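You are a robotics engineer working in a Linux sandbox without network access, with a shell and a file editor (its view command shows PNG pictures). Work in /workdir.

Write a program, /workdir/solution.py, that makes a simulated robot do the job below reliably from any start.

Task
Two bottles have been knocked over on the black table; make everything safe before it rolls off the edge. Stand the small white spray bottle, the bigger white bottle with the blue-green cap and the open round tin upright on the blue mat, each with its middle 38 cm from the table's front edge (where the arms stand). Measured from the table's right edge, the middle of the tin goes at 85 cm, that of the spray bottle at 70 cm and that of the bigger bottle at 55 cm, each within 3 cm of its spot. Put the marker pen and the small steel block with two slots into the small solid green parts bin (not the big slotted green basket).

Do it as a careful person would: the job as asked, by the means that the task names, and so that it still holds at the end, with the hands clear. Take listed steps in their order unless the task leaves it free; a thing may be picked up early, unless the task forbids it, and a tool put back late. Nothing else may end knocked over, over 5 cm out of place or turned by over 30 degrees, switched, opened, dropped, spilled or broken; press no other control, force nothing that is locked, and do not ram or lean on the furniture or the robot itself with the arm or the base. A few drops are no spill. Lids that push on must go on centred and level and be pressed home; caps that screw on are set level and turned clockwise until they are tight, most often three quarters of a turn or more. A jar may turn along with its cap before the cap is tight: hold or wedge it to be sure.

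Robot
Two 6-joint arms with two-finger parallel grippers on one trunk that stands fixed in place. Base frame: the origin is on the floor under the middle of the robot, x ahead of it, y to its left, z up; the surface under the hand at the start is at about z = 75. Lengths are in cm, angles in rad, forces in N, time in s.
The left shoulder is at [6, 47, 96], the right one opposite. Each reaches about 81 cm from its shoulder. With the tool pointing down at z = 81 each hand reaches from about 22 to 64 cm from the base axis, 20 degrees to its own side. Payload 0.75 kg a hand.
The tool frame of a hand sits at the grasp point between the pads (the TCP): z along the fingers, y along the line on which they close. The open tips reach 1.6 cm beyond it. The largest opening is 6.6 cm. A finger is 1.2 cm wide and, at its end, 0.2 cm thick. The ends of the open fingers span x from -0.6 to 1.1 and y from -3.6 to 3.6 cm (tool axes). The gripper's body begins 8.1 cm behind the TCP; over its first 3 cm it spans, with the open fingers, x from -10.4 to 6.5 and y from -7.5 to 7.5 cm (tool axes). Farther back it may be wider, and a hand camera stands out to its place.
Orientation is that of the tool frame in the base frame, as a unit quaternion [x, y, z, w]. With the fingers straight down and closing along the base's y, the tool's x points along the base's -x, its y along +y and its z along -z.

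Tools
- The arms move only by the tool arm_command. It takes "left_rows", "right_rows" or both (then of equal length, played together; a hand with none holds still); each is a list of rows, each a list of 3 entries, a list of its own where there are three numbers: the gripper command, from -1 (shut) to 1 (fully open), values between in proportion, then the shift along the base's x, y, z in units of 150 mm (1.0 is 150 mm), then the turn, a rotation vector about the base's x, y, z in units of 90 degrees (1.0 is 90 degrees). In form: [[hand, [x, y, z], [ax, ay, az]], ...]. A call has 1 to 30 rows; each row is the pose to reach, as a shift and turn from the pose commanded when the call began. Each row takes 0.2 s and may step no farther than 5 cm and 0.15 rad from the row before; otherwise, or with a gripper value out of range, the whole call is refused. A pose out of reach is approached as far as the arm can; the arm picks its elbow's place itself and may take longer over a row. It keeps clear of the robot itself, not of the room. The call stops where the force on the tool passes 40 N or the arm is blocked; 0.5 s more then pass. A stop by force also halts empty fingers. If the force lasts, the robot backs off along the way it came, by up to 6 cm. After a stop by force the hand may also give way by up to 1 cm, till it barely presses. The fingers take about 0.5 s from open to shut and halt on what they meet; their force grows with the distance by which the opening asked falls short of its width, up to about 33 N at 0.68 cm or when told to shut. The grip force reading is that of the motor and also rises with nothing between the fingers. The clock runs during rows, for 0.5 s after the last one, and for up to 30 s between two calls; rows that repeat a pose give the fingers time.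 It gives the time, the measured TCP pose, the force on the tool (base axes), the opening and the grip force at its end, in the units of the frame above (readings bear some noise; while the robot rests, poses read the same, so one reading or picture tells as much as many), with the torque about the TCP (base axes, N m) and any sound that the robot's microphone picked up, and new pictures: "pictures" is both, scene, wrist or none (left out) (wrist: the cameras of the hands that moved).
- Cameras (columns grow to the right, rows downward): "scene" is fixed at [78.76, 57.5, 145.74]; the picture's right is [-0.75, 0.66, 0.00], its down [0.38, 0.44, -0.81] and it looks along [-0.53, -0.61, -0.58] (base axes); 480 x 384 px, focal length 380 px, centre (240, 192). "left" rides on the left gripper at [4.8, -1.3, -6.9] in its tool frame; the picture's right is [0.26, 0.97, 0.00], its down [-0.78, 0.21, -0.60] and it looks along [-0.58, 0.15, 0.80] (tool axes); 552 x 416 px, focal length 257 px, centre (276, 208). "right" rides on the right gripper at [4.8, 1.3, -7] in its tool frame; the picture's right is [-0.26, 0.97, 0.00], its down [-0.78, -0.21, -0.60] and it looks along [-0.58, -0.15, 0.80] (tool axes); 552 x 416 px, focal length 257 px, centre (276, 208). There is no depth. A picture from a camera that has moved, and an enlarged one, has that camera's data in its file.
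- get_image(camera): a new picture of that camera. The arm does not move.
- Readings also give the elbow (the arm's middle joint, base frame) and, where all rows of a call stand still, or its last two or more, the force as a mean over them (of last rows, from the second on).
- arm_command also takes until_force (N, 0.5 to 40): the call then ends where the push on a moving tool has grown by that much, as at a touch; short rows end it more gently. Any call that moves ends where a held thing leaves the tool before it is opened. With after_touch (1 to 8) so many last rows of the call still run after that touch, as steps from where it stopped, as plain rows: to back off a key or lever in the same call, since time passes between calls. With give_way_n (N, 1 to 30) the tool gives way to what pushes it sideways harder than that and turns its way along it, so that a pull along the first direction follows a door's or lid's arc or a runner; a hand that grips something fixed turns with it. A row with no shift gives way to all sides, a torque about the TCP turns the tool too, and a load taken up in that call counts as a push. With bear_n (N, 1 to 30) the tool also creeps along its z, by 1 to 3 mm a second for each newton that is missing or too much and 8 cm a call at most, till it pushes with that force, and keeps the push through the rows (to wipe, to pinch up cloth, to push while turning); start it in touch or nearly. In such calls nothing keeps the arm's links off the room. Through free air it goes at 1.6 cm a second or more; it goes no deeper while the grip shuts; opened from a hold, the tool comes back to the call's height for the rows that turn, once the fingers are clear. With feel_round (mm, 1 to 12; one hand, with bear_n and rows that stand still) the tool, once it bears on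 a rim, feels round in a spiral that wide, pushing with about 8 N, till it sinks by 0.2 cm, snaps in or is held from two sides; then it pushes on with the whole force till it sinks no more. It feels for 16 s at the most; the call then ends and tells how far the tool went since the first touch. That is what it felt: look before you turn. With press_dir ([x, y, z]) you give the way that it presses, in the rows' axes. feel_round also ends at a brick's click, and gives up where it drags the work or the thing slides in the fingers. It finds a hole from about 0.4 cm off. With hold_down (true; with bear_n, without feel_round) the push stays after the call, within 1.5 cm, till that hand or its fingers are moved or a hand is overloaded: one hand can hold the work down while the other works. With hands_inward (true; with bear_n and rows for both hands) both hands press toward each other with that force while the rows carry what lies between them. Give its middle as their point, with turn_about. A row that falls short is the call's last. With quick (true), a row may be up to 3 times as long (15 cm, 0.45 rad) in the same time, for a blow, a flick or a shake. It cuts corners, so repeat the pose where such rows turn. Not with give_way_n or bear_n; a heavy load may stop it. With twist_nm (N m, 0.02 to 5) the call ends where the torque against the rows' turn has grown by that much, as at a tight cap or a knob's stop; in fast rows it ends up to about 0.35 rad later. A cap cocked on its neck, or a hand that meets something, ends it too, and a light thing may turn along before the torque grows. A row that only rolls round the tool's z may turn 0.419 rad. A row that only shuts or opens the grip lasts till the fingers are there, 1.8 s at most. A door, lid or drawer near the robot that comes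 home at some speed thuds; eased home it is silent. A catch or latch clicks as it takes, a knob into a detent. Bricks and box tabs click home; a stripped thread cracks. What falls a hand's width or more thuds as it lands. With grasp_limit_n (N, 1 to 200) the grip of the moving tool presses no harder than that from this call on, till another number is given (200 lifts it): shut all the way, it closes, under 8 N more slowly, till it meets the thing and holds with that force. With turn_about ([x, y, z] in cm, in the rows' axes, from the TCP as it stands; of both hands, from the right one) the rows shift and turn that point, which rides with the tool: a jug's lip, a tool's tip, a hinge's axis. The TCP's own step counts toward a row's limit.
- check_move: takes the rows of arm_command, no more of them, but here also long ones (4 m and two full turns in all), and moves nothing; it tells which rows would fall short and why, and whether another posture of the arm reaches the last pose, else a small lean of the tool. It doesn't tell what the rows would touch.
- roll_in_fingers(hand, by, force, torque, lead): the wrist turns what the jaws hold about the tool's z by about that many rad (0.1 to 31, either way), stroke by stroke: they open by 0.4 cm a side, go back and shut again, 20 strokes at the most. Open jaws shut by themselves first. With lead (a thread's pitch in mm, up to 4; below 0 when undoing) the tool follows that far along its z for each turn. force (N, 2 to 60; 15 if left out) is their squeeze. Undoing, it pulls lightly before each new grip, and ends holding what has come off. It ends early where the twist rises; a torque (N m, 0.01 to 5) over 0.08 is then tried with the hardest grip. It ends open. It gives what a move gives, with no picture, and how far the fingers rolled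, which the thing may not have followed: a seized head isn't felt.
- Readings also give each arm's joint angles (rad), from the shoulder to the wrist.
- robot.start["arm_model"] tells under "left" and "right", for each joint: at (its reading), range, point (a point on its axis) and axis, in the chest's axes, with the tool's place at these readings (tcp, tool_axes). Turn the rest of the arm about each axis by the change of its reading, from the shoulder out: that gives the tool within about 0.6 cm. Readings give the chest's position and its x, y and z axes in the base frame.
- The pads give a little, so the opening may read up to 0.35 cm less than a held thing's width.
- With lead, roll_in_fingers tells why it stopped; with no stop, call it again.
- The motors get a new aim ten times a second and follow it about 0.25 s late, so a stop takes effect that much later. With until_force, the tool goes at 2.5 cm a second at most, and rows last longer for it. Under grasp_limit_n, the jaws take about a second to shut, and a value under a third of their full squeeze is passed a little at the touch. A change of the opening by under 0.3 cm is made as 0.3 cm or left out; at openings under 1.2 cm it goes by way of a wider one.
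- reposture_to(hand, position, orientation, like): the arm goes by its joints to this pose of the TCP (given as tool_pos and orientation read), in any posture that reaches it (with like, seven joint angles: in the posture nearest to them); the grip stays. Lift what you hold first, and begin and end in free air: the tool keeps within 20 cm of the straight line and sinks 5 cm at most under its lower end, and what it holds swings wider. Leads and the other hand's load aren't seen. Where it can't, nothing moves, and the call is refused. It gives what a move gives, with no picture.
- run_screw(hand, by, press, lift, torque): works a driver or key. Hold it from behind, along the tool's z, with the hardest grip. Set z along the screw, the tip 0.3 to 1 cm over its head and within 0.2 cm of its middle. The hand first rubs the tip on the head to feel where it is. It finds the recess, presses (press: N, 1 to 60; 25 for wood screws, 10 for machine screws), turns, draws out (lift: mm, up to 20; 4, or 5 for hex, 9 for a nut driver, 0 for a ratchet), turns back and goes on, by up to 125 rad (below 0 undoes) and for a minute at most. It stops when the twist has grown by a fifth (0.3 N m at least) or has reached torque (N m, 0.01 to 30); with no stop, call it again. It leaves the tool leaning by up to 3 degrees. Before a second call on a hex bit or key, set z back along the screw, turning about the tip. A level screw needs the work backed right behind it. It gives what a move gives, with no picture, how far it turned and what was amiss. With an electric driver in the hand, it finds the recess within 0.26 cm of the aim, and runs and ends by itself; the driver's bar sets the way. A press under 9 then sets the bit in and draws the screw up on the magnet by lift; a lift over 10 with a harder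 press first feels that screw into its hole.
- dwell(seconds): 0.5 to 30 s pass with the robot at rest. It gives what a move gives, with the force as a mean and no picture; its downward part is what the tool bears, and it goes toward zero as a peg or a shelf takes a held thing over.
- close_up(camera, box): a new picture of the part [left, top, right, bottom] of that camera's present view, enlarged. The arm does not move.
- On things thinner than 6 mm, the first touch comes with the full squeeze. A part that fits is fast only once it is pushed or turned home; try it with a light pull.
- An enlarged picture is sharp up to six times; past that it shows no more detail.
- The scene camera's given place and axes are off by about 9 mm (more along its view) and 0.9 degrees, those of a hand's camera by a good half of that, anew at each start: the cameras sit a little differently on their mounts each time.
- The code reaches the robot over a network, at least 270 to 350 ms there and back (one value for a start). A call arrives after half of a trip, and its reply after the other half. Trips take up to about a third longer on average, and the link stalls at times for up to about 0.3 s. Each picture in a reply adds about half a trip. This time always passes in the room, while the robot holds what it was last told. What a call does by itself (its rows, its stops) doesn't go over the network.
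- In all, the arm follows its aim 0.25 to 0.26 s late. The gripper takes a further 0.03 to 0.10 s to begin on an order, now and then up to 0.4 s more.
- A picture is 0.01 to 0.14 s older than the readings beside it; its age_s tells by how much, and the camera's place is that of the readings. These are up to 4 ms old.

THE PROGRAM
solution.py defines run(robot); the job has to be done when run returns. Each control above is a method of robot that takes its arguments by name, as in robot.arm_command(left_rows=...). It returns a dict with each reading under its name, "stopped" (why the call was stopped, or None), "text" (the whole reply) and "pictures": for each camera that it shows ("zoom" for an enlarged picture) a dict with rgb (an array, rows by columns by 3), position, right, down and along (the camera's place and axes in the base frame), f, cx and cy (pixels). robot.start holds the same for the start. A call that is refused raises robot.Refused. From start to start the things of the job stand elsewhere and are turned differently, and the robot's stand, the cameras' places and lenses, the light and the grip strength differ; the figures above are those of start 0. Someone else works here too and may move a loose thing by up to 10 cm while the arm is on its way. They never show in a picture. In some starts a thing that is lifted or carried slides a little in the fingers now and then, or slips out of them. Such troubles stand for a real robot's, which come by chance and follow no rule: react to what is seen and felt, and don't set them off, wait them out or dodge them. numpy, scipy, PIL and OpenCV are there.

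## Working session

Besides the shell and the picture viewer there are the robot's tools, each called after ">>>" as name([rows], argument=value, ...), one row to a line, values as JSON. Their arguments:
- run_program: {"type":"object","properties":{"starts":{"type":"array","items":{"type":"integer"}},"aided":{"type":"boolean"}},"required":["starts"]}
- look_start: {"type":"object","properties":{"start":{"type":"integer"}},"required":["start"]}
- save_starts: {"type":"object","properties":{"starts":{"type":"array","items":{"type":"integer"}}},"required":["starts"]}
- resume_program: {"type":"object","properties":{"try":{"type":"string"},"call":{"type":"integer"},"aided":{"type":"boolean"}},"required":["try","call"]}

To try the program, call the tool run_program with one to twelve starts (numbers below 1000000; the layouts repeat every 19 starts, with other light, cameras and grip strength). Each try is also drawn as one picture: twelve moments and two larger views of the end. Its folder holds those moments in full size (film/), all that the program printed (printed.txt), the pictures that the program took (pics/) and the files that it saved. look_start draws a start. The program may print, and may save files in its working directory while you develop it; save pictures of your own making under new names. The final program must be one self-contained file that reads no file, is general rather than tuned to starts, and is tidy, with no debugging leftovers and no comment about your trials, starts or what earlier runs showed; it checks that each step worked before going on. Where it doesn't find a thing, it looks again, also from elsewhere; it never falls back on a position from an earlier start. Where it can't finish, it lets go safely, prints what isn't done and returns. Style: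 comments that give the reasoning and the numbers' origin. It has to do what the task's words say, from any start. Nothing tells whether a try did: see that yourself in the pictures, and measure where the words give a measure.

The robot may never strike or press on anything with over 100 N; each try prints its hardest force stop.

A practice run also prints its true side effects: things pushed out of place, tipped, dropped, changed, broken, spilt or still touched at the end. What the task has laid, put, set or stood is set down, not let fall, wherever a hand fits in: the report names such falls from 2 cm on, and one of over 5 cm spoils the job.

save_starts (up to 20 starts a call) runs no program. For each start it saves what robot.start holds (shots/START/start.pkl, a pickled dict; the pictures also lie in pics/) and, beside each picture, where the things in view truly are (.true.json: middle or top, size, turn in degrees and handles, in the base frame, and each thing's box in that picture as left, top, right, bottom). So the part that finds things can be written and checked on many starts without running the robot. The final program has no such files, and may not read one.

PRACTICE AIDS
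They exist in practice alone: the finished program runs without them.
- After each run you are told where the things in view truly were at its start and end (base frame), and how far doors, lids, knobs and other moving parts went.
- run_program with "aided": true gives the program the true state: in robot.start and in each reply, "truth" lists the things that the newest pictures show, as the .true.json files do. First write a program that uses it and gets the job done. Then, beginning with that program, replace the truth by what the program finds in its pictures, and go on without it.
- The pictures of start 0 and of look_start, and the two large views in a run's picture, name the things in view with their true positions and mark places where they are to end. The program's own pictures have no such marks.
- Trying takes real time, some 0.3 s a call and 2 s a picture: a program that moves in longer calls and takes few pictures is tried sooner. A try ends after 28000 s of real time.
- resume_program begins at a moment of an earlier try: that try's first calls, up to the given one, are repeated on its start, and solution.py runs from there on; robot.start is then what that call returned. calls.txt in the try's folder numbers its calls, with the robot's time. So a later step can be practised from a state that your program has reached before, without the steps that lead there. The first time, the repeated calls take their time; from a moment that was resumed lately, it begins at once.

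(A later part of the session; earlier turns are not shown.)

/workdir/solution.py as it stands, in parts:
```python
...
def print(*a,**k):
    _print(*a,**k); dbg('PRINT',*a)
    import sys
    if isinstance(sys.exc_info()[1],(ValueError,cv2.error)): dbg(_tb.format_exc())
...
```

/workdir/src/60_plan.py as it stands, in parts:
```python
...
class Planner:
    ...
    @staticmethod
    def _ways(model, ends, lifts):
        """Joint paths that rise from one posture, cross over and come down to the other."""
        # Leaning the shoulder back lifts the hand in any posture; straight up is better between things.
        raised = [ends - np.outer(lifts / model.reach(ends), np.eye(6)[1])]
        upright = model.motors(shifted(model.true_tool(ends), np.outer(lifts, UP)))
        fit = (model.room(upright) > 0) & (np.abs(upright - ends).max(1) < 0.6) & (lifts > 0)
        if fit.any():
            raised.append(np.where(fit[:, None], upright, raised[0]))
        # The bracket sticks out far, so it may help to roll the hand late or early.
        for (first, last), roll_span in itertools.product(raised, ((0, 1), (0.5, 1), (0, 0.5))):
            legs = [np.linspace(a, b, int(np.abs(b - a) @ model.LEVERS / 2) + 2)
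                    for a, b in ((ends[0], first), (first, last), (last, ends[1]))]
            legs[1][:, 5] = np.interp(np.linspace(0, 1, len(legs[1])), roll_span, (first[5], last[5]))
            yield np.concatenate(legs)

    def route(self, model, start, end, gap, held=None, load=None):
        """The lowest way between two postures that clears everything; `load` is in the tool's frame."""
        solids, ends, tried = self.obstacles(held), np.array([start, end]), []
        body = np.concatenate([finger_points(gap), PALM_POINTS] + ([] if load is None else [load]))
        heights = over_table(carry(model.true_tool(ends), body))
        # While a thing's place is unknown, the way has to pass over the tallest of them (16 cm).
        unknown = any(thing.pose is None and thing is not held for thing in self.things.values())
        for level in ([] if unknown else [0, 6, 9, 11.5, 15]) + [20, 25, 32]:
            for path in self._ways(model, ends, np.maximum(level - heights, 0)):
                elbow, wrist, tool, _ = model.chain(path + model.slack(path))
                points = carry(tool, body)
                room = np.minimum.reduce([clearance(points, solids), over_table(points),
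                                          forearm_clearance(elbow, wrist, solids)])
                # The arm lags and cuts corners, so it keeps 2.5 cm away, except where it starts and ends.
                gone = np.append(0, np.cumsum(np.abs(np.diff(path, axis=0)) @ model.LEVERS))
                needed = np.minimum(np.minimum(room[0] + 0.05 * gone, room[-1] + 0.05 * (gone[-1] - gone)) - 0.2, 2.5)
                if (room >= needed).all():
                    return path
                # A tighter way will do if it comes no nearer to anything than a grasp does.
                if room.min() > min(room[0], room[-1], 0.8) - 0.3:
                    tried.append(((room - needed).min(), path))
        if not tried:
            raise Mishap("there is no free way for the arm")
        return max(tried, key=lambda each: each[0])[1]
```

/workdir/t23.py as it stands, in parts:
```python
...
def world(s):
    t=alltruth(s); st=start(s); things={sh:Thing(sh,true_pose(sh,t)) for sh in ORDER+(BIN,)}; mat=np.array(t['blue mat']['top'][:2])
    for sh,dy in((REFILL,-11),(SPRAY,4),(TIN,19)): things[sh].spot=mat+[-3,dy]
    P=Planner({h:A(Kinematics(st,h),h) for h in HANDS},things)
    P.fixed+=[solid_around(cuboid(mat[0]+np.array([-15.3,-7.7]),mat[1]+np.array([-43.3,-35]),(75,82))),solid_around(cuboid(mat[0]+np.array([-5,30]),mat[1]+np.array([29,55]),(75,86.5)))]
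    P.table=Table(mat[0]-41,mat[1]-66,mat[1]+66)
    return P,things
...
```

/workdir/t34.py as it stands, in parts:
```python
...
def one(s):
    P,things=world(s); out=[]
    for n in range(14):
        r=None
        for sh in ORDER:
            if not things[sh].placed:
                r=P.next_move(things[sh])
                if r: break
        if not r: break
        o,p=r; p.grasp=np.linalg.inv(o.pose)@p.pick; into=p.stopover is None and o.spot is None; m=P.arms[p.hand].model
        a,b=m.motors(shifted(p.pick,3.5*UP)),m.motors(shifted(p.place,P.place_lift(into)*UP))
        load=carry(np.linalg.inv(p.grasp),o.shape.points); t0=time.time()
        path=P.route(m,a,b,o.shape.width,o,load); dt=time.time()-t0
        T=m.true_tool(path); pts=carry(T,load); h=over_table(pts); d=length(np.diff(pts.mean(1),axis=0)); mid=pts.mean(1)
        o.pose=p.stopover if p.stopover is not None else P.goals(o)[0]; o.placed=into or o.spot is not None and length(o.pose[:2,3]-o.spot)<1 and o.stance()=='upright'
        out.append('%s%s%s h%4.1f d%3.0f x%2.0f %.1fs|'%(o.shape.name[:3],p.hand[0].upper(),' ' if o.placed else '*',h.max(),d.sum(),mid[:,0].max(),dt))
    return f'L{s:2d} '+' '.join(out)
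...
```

```bash
cd /workdir && sed -i 's/mat\[0\]+np.array(\[-5,30\]),mat\[1\]+np.array(\[29,55\])/mat[0]+np.array([-8.3,24]),mat[1]+np.array([26.5,66])/' t23.py && python t34.py > /tmp/before.txt && python - <<'E'
def sub(f,a,b):
    s=open(f).read(); assert s.count(a)==1,(f,a,s.count(a)); open(f,'w').write(s.replace(a,b))
f='src/60_plan.py'
sub(f,"def _ways(model, ends, lifts):","def _ways(model, ends, lifts, swings):")
sub(f,'''        for (first, last), roll_span in itertools.product(raised, ((0, 1), (0.5, 1), (0, 0.5))):
            legs = [np.linspace(a, b, int(np.abs(b - a) @ model.LEVERS / 2) + 2)
                    for a, b in ((ends[0], first), (first, last), (last, ends[1]))]
            legs[1][:, 5] = np.interp(np.linspace(0, 1, len(legs[1])), roll_span, (first[5], last[5]))
''','''        for swing, (first, last), roll_span in itertools.product(swings, raised, ((0, 1), (0.5, 1), (0, 0.5))):
            legs = [np.linspace(a, b, int((np.abs(b - a) @ model.LEVERS + 110 * abs(swing)) / 2) + 2)
                    for a, b in ((ends[0], first), (first, last), (last, ends[1]))]
            shares = np.linspace(0, 1, len(legs[1]))
            legs[1][:, 0] += swing * np.sin(np.pi * shares)
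            legs[1][:, 5] = np.interp(shares, roll_span, (first[5], last[5]))
''')
sub(f,'''        for level in ([] if unknown else [0, 6, 9, 11.5, 15]) + [20, 25, 32]:
            for path in self._ways(model, ends, np.maximum(level - heights, 0)):
''','''        # A load rather swings round a thing, by turning the waist, than over it, so that it would not fall far.
        swings = (0, -0.1, 0.1, -0.2, 0.2) if held else (0,)
        for level in ([] if unknown else [0, 6, 9, 11.5, 15]) + [20, 25, 32]:
            for path in self._ways(model, ends, np.maximum(level - heights, 0), swings):
''')
E
python t34.py > /tmp/after.txt; paste -d'\n' /tmp/before.txt /tmp/after.txt | sed 's/ x[0-9]* / /g; s/ 0\.[0-4]s//g'
```

```text
L 0 sprL* h 3.5 d  9| sprL  h 9.8 d 46| bigR  h 3.5 d 19| tinL  h 4.3 d 24| marR  h10.4 d 38| steR  h11.2 d 32|
L 0 sprL* h 3.5 d  9| sprL  h 9.8 d 46 0.5s| bigR  h 3.5 d 19| tinL  h 4.3 d 24| marR  h10.4 d 38 0.5s| steR  h11.2 d 32 0.7s|
L 1 sprL  h 3.5 d 20| bigL  h 3.5 d 19| tinL  h 4.0 d 22| marL* h 6.1 d 33| marR  h10.2 d 38| steR  h11.2 d 46|
L 1 sprL  h 3.5 d 20| bigL  h 3.5 d 19| tinL  h 4.0 d 22| marL* h 6.1 d 33| marR  h10.2 d 38| steR  h11.2 d 46|
L 2 sprL  h 6.1 d 25| bigL  h 3.5 d 19| tinL  h 4.1 d 25| marL* h 3.4 d 10| marR  h10.4 d 45| steR  h11.0 d 43|
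L 2 sprL  h 6.1 d 25| bigL  h 3.5 d 19| tinL  h 4.1 d 25| marL* h 3.4 d 10| marR  h10.4 d 45| steR  h10.7 d 39|
L 3 sprL  h 9.1 d 33| bigL  h 6.2 d 25| tinL  h 3.9 d 23| marR  h11.1 d 49| steR  h10.5 d 33|
L 3 sprL  h 9.1 d 33 0.5s| bigL  h 6.2 d 25| tinL  h 3.9 d 23| marR  h11.1 d 49| steR  h10.5 d 33 0.5s|
L 4 sprL  h 3.5 d 19| bigR  h 6.2 d 25| tinL  h 4.4 d 26| marL* h 6.0 d 26| marR  h10.0 d 42| steR  h10.2 d 38|
L 4 sprL  h 3.5 d 19| bigR  h 3.5 d 20| tinL  h 4.4 d 26| marL* h 6.0 d 26| marR  h10.0 d 42| steR  h10.2 d 38|
L 5 sprL  h 3.5 d 20| bigR  h 6.2 d 25| tinL  h15.0 d 47| marR  h19.4 d 69| steR  h11.4 d 42|
L 5 sprL  h 3.5 d 20| bigR  h 6.2 d 25| tinL  h 4.8 d 30| marR  h11.1 d 48| steR  h10.3 d 37|
L 6 sprL  h 3.5 d 19| bigR  h 9.3 d 42| tinL  h 3.6 d 26| marR  h10.8 d 53| steR  h10.2 d 39|
L 6 sprL  h 3.5 d 19| bigR  h 9.3 d 42 0.6s| tinL  h 3.6 d 26| marR  h10.8 d 53| steR  h10.2 d 39|
L 7 sprL  h 6.2 d 26| bigR  h 3.5 d 19| tinL  h 3.6 d 24| marL* h 3.4 d 10| marR  h10.1 d 52| steR  h10.1 d 40|
L 7 sprL  h 3.5 d 21| bigR  h 3.5 d 19| tinL  h 3.6 d 24| marL* h 3.4 d 10| marR  h10.1 d 52| steR  h10.1 d 40 0.5s|
L 8 sprL  h 3.5 d 19| bigL  h 3.5 d 19| tinL  h15.2 d 48| marL* h 3.4 d 18| marR  h10.5 d 50| steR  h10.6 d 42|
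L 8 sprL  h 3.5 d 19| bigL  h 3.5 d 19| tinL  h 5.0 d 30| marL* h 3.4 d 18| marR  h10.5 d 50| steR  h10.1 d 37|
L 9 sprL* h 6.0 d 28| sprL  h11.8 d 51| bigR  h 3.5 d 19| tinL  h 4.3 d 27| marL* h 3.5 d 13| marR  h10.4 d 37| steR  h10.2 d 25|
L 9 sprL* h 6.0 d 28| sprL  h11.8 d 51 1.0s| bigR  h 3.5 d 19| tinL  h 4.3 d 27| marL* h 3.5 d 13| marR  h10.4 d 37 0.6s| steR  h10.2 d 25 0.5s|
L10 sprL  h10.4 d 49| bigR  h 3.5 d 19| tinL  h 4.2 d 24| marR  h12.1 d 73| steR  h10.4 d 48|
L10 sprL  h10.4 d 49 0.7s| bigR  h 3.5 d 19| tinL  h 4.2 d 24| marR  h12.1 d 73 1.1s| steR  h10.4 d 48|
L11 sprL  h 3.5 d 19| bigR  h 3.5 d 19| tinL  h 4.7 d 27| marL* h 3.4 d 17| marR  h10.2 d 39| steR  h11.6 d 35|
L11 sprL  h 3.5 d 19| bigR  h 3.5 d 19| tinL  h 4.7 d 27| marL* h 3.4 d 17| marR  h10.2 d 39| steR  h11.6 d 35 0.8s|
L12 sprL  h 6.3 d 26| steR* h 5.9 d 26| bigR  h 6.1 d 24| tinL  h 3.6 d 25| marL* h 3.4 d 14| marR  h10.3 d 45| steR  h10.1 d 34|
L12 sprL  h 6.3 d 26| steR* h 5.9 d 26| bigR  h 6.1 d 24| tinL  h 3.6 d 25| marL* h 3.4 d 14| marR  h10.0 d 40| steR  h10.1 d 34|
L13 sprL  h 3.5 d 19| bigL  h 3.5 d 19| tinL  h13.3 d 41| marL* h 6.0 d 23| marR  h10.1 d 28| steL* h 3.5 d 14| steR  h10.1 d 27|
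L13 sprL  h 3.5 d 19| bigL  h 3.5 d 19| tinL  h 4.1 d 24| marL* h 3.4 d 25| marR  h10.1 d 28 0.6s| steL* h 3.5 d 14| steR  h10.1 d 27 0.5s|
L14 sprL  h 3.5 d 19| bigR  h 3.5 d 19| tinL  h 4.2 d 24| marL* h 3.4 d 20| marR  h11.1 d 55| steR  h10.3 d 32|
L14 sprL  h 3.5 d 19| bigR  h 3.5 d 19| tinL  h 4.2 d 24| marL* h 3.4 d 20| marR  h10.5 d 57 0.5s| steR  h10.3 d 32 0.5s|
L15 sprL  h 6.2 d 26| bigR  h 6.1 d 24| tinL  h 3.6 d 26| marR  h10.2 d 43| steR  h11.4 d 35|
L15 sprL  h 6.2 d 26| bigR  h 6.1 d 24| tinL  h 3.6 d 26| marR  h10.2 d 43 0.6s| steR  h11.4 d 35 0.7s|
L16 sprL  h11.7 d 38| bigL  h 6.2 d 25| tinL  h 4.1 d 24| marR  h10.8 d 43| steR  h11.7 d 40|
L16 sprL  h11.7 d 38 0.8s| bigL  h 6.2 d 25| tinL  h 4.1 d 24| marR  h10.8 d 43| steR  h11.7 d 40 1.1s|
L17 sprL  h 3.5 d 19| bigR  h 6.2 d 25| tinL  h15.7 d 49| marL* h 3.4 d 16| marR  h10.0 d 43| steR  h10.3 d 36|
L17 sprL  h 3.5 d 19| bigR  h 3.5 d 20| tinL  h 5.2 d 32| marL* h 3.4 d 16| marR  h10.0 d 43| steR  h10.3 d 36 0.6s|
L18 tinL  h 6.3 d 35| sprL  h 9.3 d 39| bigR  h 3.5 d 18| marR  h10.0 d 30| steR  h10.1 d 27|
L18 tinL  h 6.3 d 35| sprL  h 9.3 d 39 0.6s| bigR  h 3.5 d 18| marR  h10.0 d 30| steR  h10.1 d 27 0.5s|
```

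```bash
cd /workdir && python - <<'E'
def sub(f,a,b):
    s=open(f).read(); assert s.count(a)==1,(f,a,s.count(a)); open(f,'w').write(s.replace(a,b))
f='src/60_plan.py'
sub(f,"int((np.abs(b - a) @ model.LEVERS + 110 * abs(swing)) / 2) + 2)","int(np.abs(b - a) @ model.LEVERS / 2) + 2)")
sub(f,'''"""Joint paths that rise from one posture, cross over and come down to the other."""''','''"""Joint paths that rise from one posture, cross over with a swing of the waist and come down to the other."""''')
sub(f,"# A load rather swings round a thing, by turning the waist, than over it, so that it would not fall far.","# A load goes round a thing rather than over it, up to 10 cm aside, so that it would not fall far.")
E
sed -i "s/h.max(),d.sum(),mid\[:,0\].max(),dt/h.max(),d.sum(),P.table.inside(mid).min()-P.table.inside(mid[[0,-1]]).min(),dt/" t34.py; python t34.py | sed 's/ 0\.[0-9]s//g; s/ d *[0-9]*//g; s/ x 0//g; s/ x-0//g'; python build.py final && python lint.py
```

```text
L 0 sprL* h 3.5| sprL  h 9.8| bigR  h 3.5| tinL  h 4.3| marR  h10.4| steR  h11.2|
L 1 sprL  h 3.5| bigL  h 3.5| tinL  h 4.0| marL* h 6.1| marR  h10.2| steR  h11.2|
L 2 sprL  h 6.1| bigL  h 3.5| tinL  h 4.1| marL* h 3.4| marR  h10.4| steR  h10.7|
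L 3 sprL  h 9.1| bigL  h 6.2| tinL  h 3.9| marR  h11.1| steR  h10.5|
L 4 sprL  h 3.5| bigR  h 3.5| tinL  h 4.4| marL* h 6.0| marR  h10.0| steR  h10.2|
L 5 sprL  h 3.5| bigR  h 6.2| tinL  h 4.8| marR  h11.1| steR  h10.3|
L 6 sprL  h 3.5| bigR  h 9.3| tinL  h 3.6| marR  h10.8| steR  h10.2|
L 7 sprL  h 3.5| bigR  h 3.5| tinL  h 3.6| marL* h 3.4| marR  h10.1| steR  h10.1|
L 8 sprL  h 3.5| bigL  h 3.5| tinL  h 5.0| marL* h 3.4| marR  h10.5| steR  h10.1|
L 9 sprL* h 6.0| sprL  h11.8| bigR  h 3.5| tinL  h 4.3| marL* h 3.5| marR  h10.4| steR  h10.2|
L10 sprL  h10.4| bigR  h 3.5| tinL  h 4.2| marR  h12.1 1.0s| steR  h10.4|
L11 sprL  h 3.5| bigR  h 3.5| tinL  h 4.7| marL* h 3.4| marR  h10.2| steR  h11.6|
L12 sprL  h 6.3| steR* h 5.9| bigR  h 6.1| tinL  h 3.6| marL* h 3.4| marR  h10.0| steR  h10.1|
L13 sprL  h 3.5| bigL  h 3.5| tinL  h 4.1| marL* h 3.4| marR  h10.1| steL* h 3.5| steR  h10.1|
L14 sprL  h 3.5| bigR  h 3.5| tinL  h 4.2| marL* h 3.4| marR  h10.5| steR  h10.3|
L15 sprL  h 6.2| bigR  h 6.1| tinL  h 3.6| marR  h10.2| steR  h11.4|
L16 sprL  h11.7| bigL  h 6.2| tinL  h 4.1| marR  h10.8| steR  h11.7|
L17 sprL  h 3.5| bigR  h 3.5| tinL  h 5.2| marL* h 3.4| marR  h10.0| steR  h10.3|
L18 tinL  h 6.3| sprL  h 9.3| bigR  h 3.5| marR  h10.0| steR  h10.1|
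2032 lines
```

>>> run_program(starts=[400,401,402,403,404,405,406,407,408,409,410,411])

```text
start 400: the program ran to its end; ended at 388 s after 233 calls; force stops 0; side effects: none; picture: runs/029_start400/film.png
truly, at the start (base frame, cm): white spray bottle middle [36.9, 10.3, 80.4], turned -91.0 degrees; blue mat top [59.0, 10.0, 75.0], turned -90.0 degrees; refill bottle middle [39.0, -8.2, 82.9], turned -90.0 degrees; cream tin middle [34.7, 29.8, 78.3], turned -25.0 degrees; gauge block middle [35.3, 3.0, 76.0], turned 117.0 degrees; green spare bin middle [26.2, -37.1, 78.7], turned 90.0 degrees; marker pen middle [41.2, 19.5, 75.8], turned -153.0 degrees; spray button middle [36.9, 10.3, 87.8], slid to -0.0 (shut 0.0, open 0.5); spray head middle [36.9, 10.3, 81.3], turned -91.0 degrees; parts scale tare button middle [46.4, -52.3, 76.9], slid to -0.0 (shut 0.0, open 0.2); refill cap middle [39.0, -8.2, 90.4], turned -90.0 degrees; counter key middle [47.9, -29.0, 80.8], slid to -0.0 (shut 0.0, open 0.6); reset knob middle [47.7, -31.9, 78.0], turned to -0.0 degrees (shut 0.0, open 360.0); parts scale middle [55.0, -46.8, 75.9], turned -90.0 degrees; tally counter middle [47.5, -29.0, 77.3], turned -90.0 degrees
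truly, at the end (base frame, cm): white spray bottle middle [56.7, 13.5, 80.4], turned -61.0 degrees; blue mat top [59.0, 10.0, 75.0], turned -90.0 degrees; refill bottle middle [56.6, -1.4, 82.9], turned -90.0 degrees; cream tin middle [56.1, 28.4, 78.3], turned -32.0 degrees; gauge block middle [27.2, -37.3, 78.2], turned 89.0 degrees; green spare bin middle [26.1, -37.2, 78.8], turned 90.0 degrees; marker pen middle [26.3, -37.4, 76.2], turned -1.0 degrees; parts scale tare button middle [46.4, -52.3, 76.9], slid to -0.0 (shut 0.0, open 0.2)
truly, parts that move: spray button slides from 0 (shut) to 5 (open) mm: -0 at the start, -0 to -0 on the way, -0 at the end; parts scale tare button slides from 0 (shut) to 2 (open) mm: -0 at the start, -0 to -0 on the way, -0 at the end; counter key slides from 0 (shut) to 6 (open) mm: -0 at the start, -0 to -0 on the way, -0 at the end; reset knob turns from 0 (shut) to 360 (open) degrees: -0 at the start, -0 to -0 on the way, -0 at the end
The tin is not where it was.
All five things are in their places.

start 401: the program ran to its end; ended at 389 s after 237 calls; force stops 0; side effects: none; picture: runs/029_start401/film.png
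truly, at the start (base frame, cm): white spray bottle middle [32.0, 5.4, 80.4], turned -90.0 degrees; blue mat top [54.0, 5.0, 75.0], turned -90.0 degrees; refill bottle middle [34.0, -13.2, 82.9], turned -90.0 degrees; cream tin middle [26.9, 24.9, 78.3], turned 40.0 degrees; gauge block middle [37.3, -2.2, 76.0], turned -138.0 degrees; green spare bin middle [28.0, -38.1, 78.7], turned 0.0 degrees; marker pen middle [32.5, 9.8, 75.9], turned -17.0 degrees; refill cap middle [34.0, -13.2, 90.4], turned -90.0 degrees; spray button middle [32.0, 5.4, 87.8], slid to -0.0 (shut 0.0, open 0.5); spray head middle [32.0, 5.4, 81.3], turned -90.0 degrees; counter key middle [42.9, -34.0, 80.8], slid to -0.0 (shut 0.0, open 0.6); tally counter middle [42.5, -34.0, 77.3], turned -90.0 degrees
truly, at the end (base frame, cm): white spray bottle middle [51.8, 9.0, 80.4], turned -58.0 degrees; blue mat top [54.0, 5.0, 75.0], turned -90.0 degrees; refill bottle middle [51.5, -6.2, 82.9], turned -89.0 degrees; cream tin middle [51.6, 23.6, 78.3], turned 50.0 degrees; gauge block middle [29.1, -38.2, 77.6], turned -180.0 degrees; green spare bin middle [27.7, -38.3, 78.7], turned 0.0 degrees; marker pen middle [27.2, -38.9, 76.2], turned -90.0 degrees; parts scale tare button middle [41.4, -57.3, 76.9], slid to -0.0 (shut 0.0, open 0.2); parts scale middle [50.0, -51.8, 75.9], turned -90.0 degrees; counter key middle [42.9, -34.0, 80.8], slid to -0.0 (shut 0.0, open 0.6)
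truly, parts that move: spray button slides from 0 (shut) to 5 (open) mm: -0 at the start, -0 to -0 on the way, -0 at the end; counter key slides from 0 (shut) to 6 (open) mm: -0 at the start, -0 to -0 on the way, -0 at the end; parts scale tare button slides from 0 (shut) to 2 (open) mm: -0 at the start, -0 to -0 on the way, -0 at the end; reset knob turns from 0 (shut) to 360 (open) degrees: -0 at the start, -0 to -0 on the way, -0 at the end
The marker pen is not where it was.
All five things are in their places.

start 402: the program ran to its end; ended at 332 s after 192 calls; force stops 0; side effects: none; picture: runs/029_start402/film.png
truly, at the start (base frame, cm): white spray bottle middle [38.5, 10.7, 77.2], turned -57.0 degrees; blue mat top [54.0, 5.0, 75.0], turned -90.0 degrees; refill bottle middle [34.0, -13.2, 82.9], turned -90.0 degrees; cream tin middle [28.3, 23.5, 78.3], turned 117.0 degrees; gauge block middle [39.8, -19.7, 76.0], turned -91.0 degrees; green spare bin middle [27.0, -40.2, 78.7], turned -151.0 degrees; marker pen middle [33.8, 2.4, 75.9], turned 124.0 degrees; refill cap middle [34.0, -13.2, 90.4], turned -90.0 degrees; spray head middle [39.3, 11.2, 77.1], turned -57.0 degrees; counter key middle [42.9, -34.0, 80.8], slid to -0.0 (shut 0.0, open 0.6); spray button middle [44.7, 14.7, 77.1], slid to -0.0 (shut 0.0, open 0.5); tally counter middle [42.5, -34.0, 77.3], turned -90.0 degrees; reset knob middle [42.7, -36.9, 78.0], turned to -0.0 degrees (shut 0.0, open 360.0)
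truly, at the end (base frame, cm): white spray bottle middle [51.6, 8.8, 80.4], turned -120.0 degrees; blue mat top [54.0, 5.0, 75.0], turned -90.0 degrees; refill bottle middle [51.3, -6.2, 82.9], turned -90.0 degrees; cream tin middle [51.6, 24.1, 78.3], turned 139.0 degrees; gauge block middle [25.7, -41.1, 77.7], turned -151.0 degrees; green spare bin middle [26.8, -40.3, 78.7], turned -151.0 degrees; marker pen middle [26.8, -39.8, 76.3], turned 119.0 degrees; parts scale tare button middle [41.4, -57.3, 76.9], slid to -0.0 (shut 0.0, open 0.2); parts scale middle [50.0, -51.8, 75.9], turned -90.0 degrees; reset knob middle [42.7, -36.9, 78.0], turned to -0.0 degrees (shut 0.0, open 360.0); counter key middle [42.9, -34.0, 80.8], slid to -0.0 (shut 0.0, open 0.6)
truly, parts that move: counter key slides from 0 (shut) to 6 (open) mm: -0 at the start, -0 to -0 on the way, -0 at the end; spray button slides from 0 (shut) to 5 (open) mm: -0 at the start, -0 to -0 on the way, -0 at the end; reset knob turns from 0 (shut) to 360 (open) degrees: -0 at the start, -0 to -0 on the way, -0 at the end; parts scale tare button slides from 0 (shut) to 2 (open) mm: -0 at the start, -0 to -0 on the way, -0 at the end
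All five things are in their places.

start 403: the program ran to its end; ended at 417 s after 250 calls; force stops 0; side effects: none; picture: runs/029_start403/film.png
truly, at the start (base frame, cm): white spray bottle middle [37.0, 5.4, 80.4], turned -90.0 degrees; blue mat top [59.0, 5.0, 75.0], turned -90.0 degrees; refill bottle middle [39.0, -13.2, 82.9], turned -90.0 degrees; cream tin middle [31.5, 30.3, 78.3], turned 59.0 degrees; gauge block middle [37.3, -3.3, 76.0], turned -91.0 degrees; green spare bin middle [31.8, -36.2, 78.7], turned 107.0 degrees; marker pen middle [39.1, 12.5, 75.9], turned -177.0 degrees; refill cap middle [39.0, -13.2, 90.4], turned -90.0 degrees; spray button middle [37.0, 5.4, 87.8], slid to -0.0 (shut 0.0, open 0.5); spray head middle [37.0, 5.4, 81.3], turned -90.0 degrees; counter key middle [47.9, -34.0, 80.8], slid to -0.0 (shut 0.0, open 0.6)
truly, at the end (base frame, cm): white spray bottle middle [56.5, 8.5, 80.4], turned -60.0 degrees; blue mat top [59.0, 5.0, 75.0], turned -90.0 degrees; refill bottle middle [56.2, -6.3, 82.9], turned -150.0 degrees; cream tin middle [56.2, 23.1, 78.3], turned 69.0 degrees; gauge block middle [32.4, -34.2, 77.5], turned -74.0 degrees; green spare bin middle [31.7, -35.8, 78.7], turned 107.0 degrees; marker pen middle [31.7, -36.1, 76.3], turned -166.0 degrees; parts scale tare button middle [46.4, -57.3, 76.9], slid to -0.0 (shut 0.0, open 0.2); parts scale middle [55.0, -51.8, 75.9], turned -90.0 degrees; counter key middle [47.9, -34.0, 80.8], slid to -0.0 (shut 0.0, open 0.6); reset knob middle [47.7, -36.9, 78.0], turned to -0.0 degrees (shut 0.0, open 360.0)
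truly, parts that move: spray button slides from 0 (shut) to 5 (open) mm: -0 at the start, -0 to -0 on the way, -0 at the end; counter key slides from 0 (shut) to 6 (open) mm: -0 at the start, -0 to -0 on the way, -0 at the end; parts scale tare button slides from 0 (shut) to 2 (open) mm: -0 at the start, -0 to -0 on the way, -0 at the end; reset knob turns from 0 (shut) to 360 (open) degrees: -0 at the start, -0 to -0 on the way, -0 at the end
Trouble: the right arm stopped: stopped in row 6 (right hand): the held thing left the tool; the commanded pose is now the measured one.
The steel block is not where it was.
All five things are in their places.

start 404: the program ran to its end; ended at 319 s after 195 calls; force stops 0; side effects: none; picture: runs/029_start404/film.png
truly, at the start (base frame, cm): white spray bottle middle [36.9, 5.4, 80.4], turned -91.0 degrees; blue mat top [59.0, 5.0, 75.0], turned -90.0 degrees; refill bottle middle [39.0, -13.2, 82.9], turned -90.0 degrees; cream tin middle [30.6, 34.3, 78.3], turned -124.0 degrees; gauge block middle [46.5, -14.9, 76.0], turned 119.0 degrees; green spare bin middle [30.1, -45.0, 78.7], turned -146.0 degrees; marker pen middle [43.3, -1.7, 75.8], turned 10.0 degrees; refill cap middle [39.0, -13.2, 90.4], turned -90.0 degrees; spray button middle [36.9, 5.4, 87.8], slid to -0.0 (shut 0.0, open 0.5); spray head middle [36.9, 5.4, 81.3], turned -91.0 degrees; counter key middle [47.9, -34.0, 80.8], slid to -0.0 (shut 0.0, open 0.6)
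truly, at the end (base frame, cm): white spray bottle middle [56.3, 8.5, 80.4], turned -65.0 degrees; blue mat top [59.0, 5.0, 75.0], turned -90.0 degrees; refill bottle middle [56.5, -6.3, 82.9], turned -150.0 degrees; cream tin middle [56.2, 23.5, 78.3], turned -130.0 degrees; gauge block middle [31.4, -44.4, 77.6], turned 34.0 degrees; green spare bin middle [30.1, -45.0, 78.7], turned -145.0 degrees; marker pen middle [29.5, -45.3, 76.3], turned -58.0 degrees; parts scale tare button middle [46.4, -57.3, 76.9], slid to -0.0 (shut 0.0, open 0.2); parts scale middle [55.0, -51.8, 75.9], turned -90.0 degrees
truly, parts that move: spray button slides from 0 (shut) to 5 (open) mm: -0 at the start, -0 to -0 on the way, -0 at the end; counter key slides from 0 (shut) to 6 (open) mm: -0 at the start, -0 to -0 on the way, -0 at the end; reset knob turns from 0 (shut) to 360 (open) degrees: -0 at the start, -0 to -0 on the way, -0 at the end; parts scale tare button slides from 0 (shut) to 2 (open) mm: -0 at the start, -0 to -0 on the way, -0 at the end
All five things are in their places.

start 405: the program ran to its end; ended at 355 s after 222 calls; force stops 0; side effects: none; picture: runs/029_start405/film.png
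truly, at the start (base frame, cm): white spray bottle middle [37.0, 5.4, 80.4], turned -90.0 degrees; blue mat top [59.0, 5.0, 75.0], turned -90.0 degrees; refill bottle middle [46.6, -23.9, 77.9], turned 45.0 degrees; cream tin middle [32.7, 14.8, 78.3], turned 151.0 degrees; gauge block middle [35.6, -9.4, 76.0], turned 133.0 degrees; green spare bin middle [27.2, -44.9, 78.7], turned 137.0 degrees; marker pen middle [36.4, 1.4, 75.9], turned -12.0 degrees; spray button middle [37.0, 5.4, 87.8], slid to -0.0 (shut 0.0, open 0.5); spray head middle [37.0, 5.4, 81.3], turned -90.0 degrees; counter key middle [47.9, -34.0, 80.8], slid to -0.0 (shut 0.0, open 0.6); reset knob middle [47.7, -36.9, 78.0], turned to -0.0 degrees (shut 0.0, open 360.0); parts scale tare button middle [46.4, -57.3, 76.9], slid to -0.0 (shut 0.0, open 0.2); tally counter middle [47.5, -34.0, 77.3], turned -90.0 degrees; parts scale middle [55.0, -51.8, 75.9], turned -90.0 degrees; refill cap middle [51.9, -29.2, 77.9], turned 45.0 degrees
truly, at the end (base frame, cm): white spray bottle middle [56.2, 8.5, 80.4], turned -46.0 degrees; blue mat top [59.0, 5.0, 75.0], turned -90.0 degrees; refill bottle middle [56.3, -6.5, 82.9], turned 28.0 degrees; cream tin middle [56.4, 23.5, 78.3], turned 177.0 degrees; gauge block middle [27.0, -43.1, 77.6], turned 136.0 degrees; green spare bin middle [27.2, -44.9, 78.7], turned 137.0 degrees; marker pen middle [27.6, -44.9, 76.2], turned -134.0 degrees; parts scale tare button middle [46.4, -57.3, 76.9], slid to -0.0 (shut 0.0, open 0.2); parts scale middle [55.0, -51.8, 75.9], turned -90.0 degrees; counter key middle [47.9, -34.0, 80.8], slid to -0.0 (shut 0.0, open 0.6); reset knob middle [47.7, -36.9, 78.0], turned to -0.0 degrees (shut 0.0, open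 360.0)
truly, parts that move: spray button slides from 0 (shut) to 5 (open) mm: -0 at the start, -0 to -0 on the way, -0 at the end; counter key slides from 0 (shut) to 6 (open) mm: -0 at the start, -0 to -0 on the way, -0 at the end; reset knob turns from 0 (shut) to 360 (open) degrees: -0 at the start, -0 to -0 on the way, -0 at the end; parts scale tare button slides from 0 (shut) to 2 (open) mm: -0 at the start, -0 to -0 on the way, -0 at the end
The marker pen is not where it was.
All five things are in their places.

start 406: the program ran to its end; ended at 391 s after 228 calls; force stops 0; side effects: none; picture: runs/029_start406/film.png
truly, at the start (base frame, cm): white spray bottle middle [42.0, 5.4, 80.4], turned -90.0 degrees; blue mat top [64.0, 5.0, 75.0], turned -90.0 degrees; refill bottle middle [44.0, -13.2, 82.9], turned -90.0 degrees; cream tin middle [39.3, 14.1, 78.3], turned 90.0 degrees; gauge block middle [31.7, -8.7, 76.0], turned -84.0 degrees; green spare bin middle [32.9, -41.1, 78.7], turned 165.0 degrees; marker pen middle [40.7, 1.9, 75.9], turned -15.0 degrees; refill cap middle [44.0, -13.2, 90.4], turned -90.0 degrees; spray button middle [42.0, 5.4, 87.8], slid to -0.0 (shut 0.0, open 0.5); spray head middle [42.0, 5.4, 81.3], turned -90.0 degrees
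truly, at the end (base frame, cm): white spray bottle middle [61.2, 9.1, 80.4], turned -124.0 degrees; blue mat top [64.0, 5.0, 75.0], turned -90.0 degrees; refill bottle middle [61.3, -5.4, 82.9], turned -106.0 degrees; cream tin middle [61.6, 23.9, 78.3], turned 101.0 degrees; gauge block middle [34.6, -40.3, 77.8], turned 164.0 degrees; green spare bin middle [32.9, -41.1, 78.7], turned 165.0 degrees; marker pen middle [33.4, -40.8, 76.4], turned -104.0 degrees; parts scale tare button middle [51.4, -57.3, 76.9], slid to -0.0 (shut 0.0, open 0.2)
truly, parts that move: spray button slides from 0 (shut) to 5 (open) mm: -0 at the start, -0 to -0 on the way, -0 at the end; parts scale tare button slides from 0 (shut) to 2 (open) mm: -0 at the start, -0 to -0 on the way, -0 at the end; counter key slides from 0 (shut) to 6 (open) mm: -0 at the start, -0 to -0 on the way, -0 at the end; reset knob turns from 0 (shut) to 360 (open) degrees: -0 at the start, -0 to -0 on the way, -0 at the end
All five things are in their places.

start 407: the program ran to its end; ended at 359 s after 218 calls; force stops 0; side effects: none; picture: runs/029_start407/film.png
truly, at the start (base frame, cm): white spray bottle middle [37.0, 10.4, 80.4], turned -90.0 degrees; blue mat top [59.0, 10.0, 75.0], turned -90.0 degrees; refill bottle middle [39.0, -8.2, 82.9], turned -90.0 degrees; cream tin middle [30.6, 41.8, 78.3], turned 169.0 degrees; gauge block middle [31.7, -7.0, 76.0], turned -74.0 degrees; green spare bin middle [29.8, -40.6, 78.7], turned -168.0 degrees; marker pen middle [37.9, 17.5, 75.9], turned -13.0 degrees; refill cap middle [39.0, -8.2, 90.4], turned -90.0 degrees; spray button middle [37.0, 10.4, 87.8], slid to -0.0 (shut 0.0, open 0.5); spray head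 middle [37.0, 10.4, 81.3], turned -90.0 degrees; counter key middle [47.9, -29.0, 80.8], slid to -0.0 (shut 0.0, open 0.6); tally counter middle [47.5, -29.0, 77.3], turned -90.0 degrees
truly, at the end (base frame, cm): white spray bottle middle [56.2, 13.7, 80.4], turned -60.0 degrees; blue mat top [59.0, 10.0, 75.0], turned -90.0 degrees; refill bottle middle [56.5, -0.9, 82.9], turned -90.0 degrees; cream tin middle [56.2, 29.0, 78.3], turned 174.0 degrees; gauge block middle [28.4, -40.8, 77.7], turned -169.0 degrees; green spare bin middle [29.7, -40.6, 78.7], turned -168.0 degrees; marker pen middle [29.7, -40.6, 76.2], turned -77.0 degrees
truly, parts that move: spray button slides from 0 (shut) to 5 (open) mm: -0 at the start, -0 to -0 on the way, -0 at the end; counter key slides from 0 (shut) to 6 (open) mm: -0 at the start, -0 to -0 on the way, -0 at the end; parts scale tare button slides from 0 (shut) to 2 (open) mm: -0 at the start, -0 to -0 on the way, -0 at the end; reset knob turns from 0 (shut) to 360 (open) degrees: -0 at the start, -0 to -0 on the way, -0 at the end
All five things are in their places.

start 408: the program ran to its end; ended at 451 s after 264 calls; force stops 0; side effects: none; picture: runs/029_start408/film.png
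truly, at the start (base frame, cm): white spray bottle middle [46.1, 5.1, 77.2], turned -90.0 degrees; blue mat top [59.0, 5.0, 75.0], turned -90.0 degrees; refill bottle middle [39.0, -13.2, 82.9], turned -90.0 degrees; cream tin middle [29.9, 25.3, 78.3], turned 167.0 degrees; gauge block middle [32.7, -7.4, 76.0], turned 32.0 degrees; green spare bin middle [29.9, -26.3, 78.7], turned 57.0 degrees; marker pen middle [38.3, 7.5, 76.0], turned -78.0 degrees; refill cap middle [39.0, -13.2, 90.4], turned -90.0 degrees; spray head middle [47.1, 5.1, 77.2], turned -90.0 degrees; counter key middle [47.9, -34.0, 80.8], slid to -0.0 (shut 0.0, open 0.6); spray button middle [53.5, 5.1, 77.2], slid to -0.0 (shut 0.0, open 0.5)
truly, at the end (base frame, cm): white spray bottle middle [56.4, 8.8, 80.4], turned -75.0 degrees; blue mat top [59.0, 5.0, 75.0], turned -90.0 degrees; refill bottle middle [56.3, -5.8, 82.9], turned -149.0 degrees; cream tin middle [56.2, 23.8, 78.3], turned 172.0 degrees; gauge block middle [30.6, -25.0, 77.8], turned 56.0 degrees; green spare bin middle [30.0, -26.2, 78.7], turned 57.0 degrees; marker pen middle [31.0, -26.6, 76.4], turned -33.0 degrees; parts scale tare button middle [46.4, -57.3, 76.9], slid to -0.0 (shut 0.0, open 0.2); parts scale middle [55.0, -51.8, 75.9], turned -90.0 degrees; counter key middle [47.9, -34.0, 80.8], slid to -0.0 (shut 0.0, open 0.6)
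truly, parts that move: counter key slides from 0 (shut) to 6 (open) mm: -0 at the start, -0 to -0 on the way, -0 at the end; spray button slides from 0 (shut) to 5 (open) mm: -0 at the start, -0 to -0 on the way, -0 at the end; parts scale tare button slides from 0 (shut) to 2 (open) mm: -0 at the start, -0 to -0 on the way, -0 at the end; reset knob turns from 0 (shut) to 360 (open) degrees: -0 at the start, -0 to -0 on the way, -0 at the end
Trouble: the left arm stopped: stopped in row 7 (left hand): the held thing left the tool; the commanded pose is now the measured one.
All five things are in their places.

start 409: the program ran to its end; ended at 351 s after 192 calls; force stops 0; side effects: none; picture: runs/029_start409/film.png
truly, at the start (base frame, cm): white spray bottle middle [46.7, 9.6, 77.2], turned 96.0 degrees; blue mat top [64.0, 5.0, 75.0], turned -90.0 degrees; refill bottle middle [44.0, -13.2, 82.9], turned -90.0 degrees; cream tin middle [38.4, 30.6, 78.3], turned 152.0 degrees; gauge block middle [37.0, -3.4, 76.0], turned -174.0 degrees; green spare bin middle [30.7, -45.6, 78.7], turned -133.0 degrees; marker pen middle [39.6, 7.5, 75.8], turned -99.0 degrees; refill cap middle [44.0, -13.2, 90.4], turned -90.0 degrees; spray head middle [47.6, 9.7, 77.2], turned 96.0 degrees; spray button middle [54.1, 10.4, 77.2], slid to -0.0 (shut 0.0, open 0.5)
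truly, at the end (base frame, cm): white spray bottle middle [61.3, 8.8, 80.4], turned 165.0 degrees; blue mat top [64.0, 5.0, 75.0], turned -90.0 degrees; refill bottle middle [61.5, -6.4, 82.9], turned -121.0 degrees; cream tin middle [61.1, 24.1, 78.3], turned 148.0 degrees; gauge block middle [31.9, -44.8, 77.5], turned 47.0 degrees; green spare bin middle [30.7, -45.6, 78.7], turned -133.0 degrees; marker pen middle [30.4, -46.1, 76.2], turned -46.0 degrees; parts scale tare button middle [51.4, -57.3, 76.9], slid to -0.0 (shut 0.0, open 0.2)
truly, parts that move: spray button slides from 0 (shut) to 5 (open) mm: -0 at the start, -0 to -0 on the way, -0 at the end; parts scale tare button slides from 0 (shut) to 2 (open) mm: -0 at the start, -0 to -0 on the way, -0 at the end; counter key slides from 0 (shut) to 6 (open) mm: -0 at the start, -0 to -0 on the way, -0 at the end; reset knob turns from 0 (shut) to 360 (open) degrees: -0 at the start, -0 to -0 on the way, -0 at the end
All five things are in their places.

start 410: the program ran to its end; ended at 377 s after 235 calls; force stops 0; side effects: none; picture: runs/029_start410/film.png
truly, at the start (base frame, cm): white spray bottle middle [37.0, 5.4, 80.4], turned -90.0 degrees; blue mat top [59.0, 5.0, 75.0], turned -90.0 degrees; refill bottle middle [39.0, -13.2, 82.9], turned -90.0 degrees; cream tin middle [30.3, 32.1, 78.3], turned 45.0 degrees; gauge block middle [26.8, -9.2, 76.0], turned -14.0 degrees; green spare bin middle [31.4, -31.9, 78.7], turned -139.0 degrees; marker pen middle [37.3, 15.7, 75.9], turned -111.0 degrees; refill cap middle [39.0, -13.2, 90.4], turned -90.0 degrees; spray button middle [37.0, 5.4, 87.8], slid to -0.0 (shut 0.0, open 0.5); spray head middle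 [37.0, 5.4, 81.3], turned -90.0 degrees; counter key middle [47.9, -34.0, 80.8], slid to -0.0 (shut 0.0, open 0.6)
truly, at the end (base frame, cm): white spray bottle middle [56.6, 8.6, 80.4], turned -60.0 degrees; blue mat top [59.0, 5.0, 75.0], turned -90.0 degrees; refill bottle middle [56.2, -6.1, 82.9], turned -150.0 degrees; cream tin middle [56.0, 23.8, 78.3], turned 19.0 degrees; gauge block middle [30.9, -31.4, 78.1], turned 39.0 degrees; green spare bin middle [31.1, -32.2, 78.8], turned -139.0 degrees; marker pen middle [31.4, -32.2, 76.3], turned -49.0 degrees; parts scale tare button middle [46.4, -57.3, 76.9], slid to -0.0 (shut 0.0, open 0.2); parts scale middle [55.0, -51.8, 75.9], turned -90.0 degrees; reset knob middle [47.7, -36.9, 78.0], turned to -0.0 degrees (shut 0.0, open 360.0); counter key middle [47.9, -34.0, 80.8], slid to -0.0 (shut 0.0, open 0.6)
truly, parts that move: spray button slides from 0 (shut) to 5 (open) mm: -0 at the start, -0 to -0 on the way, -0 at the end; counter key slides from 0 (shut) to 6 (open) mm: -0 at the start, -0 to -0 on the way, -0 at the end; parts scale tare button slides from 0 (shut) to 2 (open) mm: -0 at the start, -0 to -0 on the way, -0 at the end; reset knob turns from 0 (shut) to 360 (open) degrees: -0 at the start, -0 to -0 on the way, -0 at the end
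The tin is not where it was.
All five things are in their places.

start 411: the program ran to its end; ended at 423 s after 254 calls; force stops 0; side effects: none; picture: runs/029_start411/film.png
truly, at the start (base frame, cm): white spray bottle middle [42.0, 0.4, 80.4], turned -90.0 degrees; blue mat top [64.0, 0.0, 75.0], turned -90.0 degrees; refill bottle middle [44.0, -18.2, 82.9], turned -90.0 degrees; cream tin middle [37.5, 12.8, 78.3], turned 118.0 degrees; gauge block middle [50.8, -6.2, 76.0], turned -83.0 degrees; green spare bin middle [33.6, -29.9, 78.7], turned 178.0 degrees; marker pen middle [43.6, 5.0, 75.9], turned -175.0 degrees; refill cap middle [44.0, -18.2, 90.4], turned -90.0 degrees; spray button middle [42.0, 0.4, 87.8], slid to -0.0 (shut 0.0, open 0.5); spray head middle [42.0, 0.4, 81.3], turned -90.0 degrees
truly, at the end (base frame, cm): white spray bottle middle [61.2, 4.1, 80.4], turned -105.0 degrees; refill bottle middle [61.5, -11.0, 82.9], turned -121.0 degrees; cream tin middle [61.2, 19.0, 78.3], turned 138.0 degrees; gauge block middle [32.2, -29.0, 77.7], turned 178.0 degrees; green spare bin middle [33.6, -29.9, 78.7], turned 178.0 degrees; marker pen middle [33.5, -29.5, 76.2], turned -92.0 degrees; parts scale tare button middle [51.4, -62.3, 76.9], slid to -0.0 (shut 0.0, open 0.2); counter key middle [52.9, -39.0, 80.8], slid to -0.0 (shut 0.0, open 0.6)
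truly, parts that move: spray button slides from 0 (shut) to 5 (open) mm: -0 at the start, -0 to -0 on the way, -0 at the end; parts scale tare button slides from 0 (shut) to 2 (open) mm: -0 at the start, -0 to -0 on the way, -0 at the end; counter key slides from 0 (shut) to 6 (open) mm: -0 at the start, -0 to -0 on the way, -0 at the end; reset knob turns from 0 (shut) to 360 (open) degrees: -0 at the start, -0 to -0 on the way, -0 at the end
All five things are in their places.
```

```bash
cd /workdir && cmp solution.py runs/029_start411/solution.py && echo "solution.py is the file that ran" && cp solution.py /tmp/final_v3.py && python lint.py && echo "--- leftovers:" && grep -n -i "open(\|pickle\|truth\|aided\|dbg\|practice\|trial\|start [0-9]\|earlier\|todo" solution.py; python - <<'E'
import numpy as np
# start: mat, spray, refill, tin, bin, block, pen (from the truth lines of the last call)
R={400:[(59,10),(56.7,13.5),(56.6,-1.4),(56.1,28.4),(26.1,-37.2),(27.2,-37.3),(26.3,-37.4)],
401:[(54,5),(51.8,9),(51.5,-6.2),(51.6,23.6),(27.7,-38.3),(29.1,-38.2),(27.2,-38.9)],
402:[(54,5),(51.6,8.8),(51.3,-6.2),(51.6,24.1),(26.8,-40.3),(25.7,-41.1),(26.8,-39.8)],
403:[(59,5),(56.5,8.5),(56.2,-6.3),(56.2,23.1),(31.7,-35.8),(32.4,-34.2),(31.7,-36.1)],
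404:[(59,5),(56.3,8.5),(56.5,-6.3),(56.2,23.5),(30.1,-45),(31.4,-44.4),(29.5,-45.3)],
405:[(59,5),(56.2,8.5),(56.3,-6.5),(56.4,23.5),(27.2,-44.9),(27,-43.1),(27.6,-44.9)],
406:[(64,5),(61.2,9.1),(61.3,-5.4),(61.6,23.9),(32.9,-41.1),(34.6,-40.3),(33.4,-40.8)],
407:[(59,10),(56.2,13.7),(56.5,-.9),(56.2,29),(29.7,-40.6),(28.4,-40.8),(29.7,-40.6)],
408:[(59,5),(56.4,8.8),(56.3,-5.8),(56.2,23.8),(30,-26.2),(30.6,-25),(31,-26.6)],
409:[(64,5),(61.3,8.8),(61.5,-6.4),(61.1,24.1),(30.7,-45.6),(31.9,-44.8),(30.4,-46.1)],
410:[(59,5),(56.6,8.6),(56.2,-6.1),(56,23.8),(31.1,-32.2),(30.9,-31.4),(31.4,-32.2)],
411:[(64,0),(61.2,4.1),(61.5,-11),(61.2,19),(33.6,-29.9),(32.2,-29),(33.5,-29.5)]}
for s,r in R.items():
    r=np.array(r,float); print(s,'off spot',np.linalg.norm(r[1:4]-r[0]-[(-3,4),(-3,-11),(-3,19)],axis=1).round(1),'from bin middle',np.linalg.norm(r[5:]-r[4],axis=1).round(1))
E
```

```text
solution.py is the file that ran
2032 lines
--- leftovers:
400 off spot [0.9 0.7 0.6] from bin middle [1.1 0.3]
401 off spot [0.8 0.5 0.7] from bin middle [1.4 0.8]
402 off spot [0.6 0.4 0.6] from bin middle [1.4 0.5]
403 off spot [0.7 0.4 0.9] from bin middle [1.7 0.3]
404 off spot [0.6 0.6 0.5] from bin middle [1.4 0.7]
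405 off spot [0.5 0.6 0.6] from bin middle [1.8 0.4]
406 off spot [0.2 0.7 0.6] from bin middle [1.9 0.6]
407 off spot [0.4 0.5 0.2] from bin middle [1.3 0. ]
408 off spot [0.4 0.4 0.3] from bin middle [1.3 1.1]
409 off spot [0.4 0.6 0.1] from bin middle [1.4 0.6]
410 off spot [0.7 0.2 0.2] from bin middle [0.8 0.3]
411 off spot [0.2 0.5 0.2] from bin middle [1.7 0.4]
```

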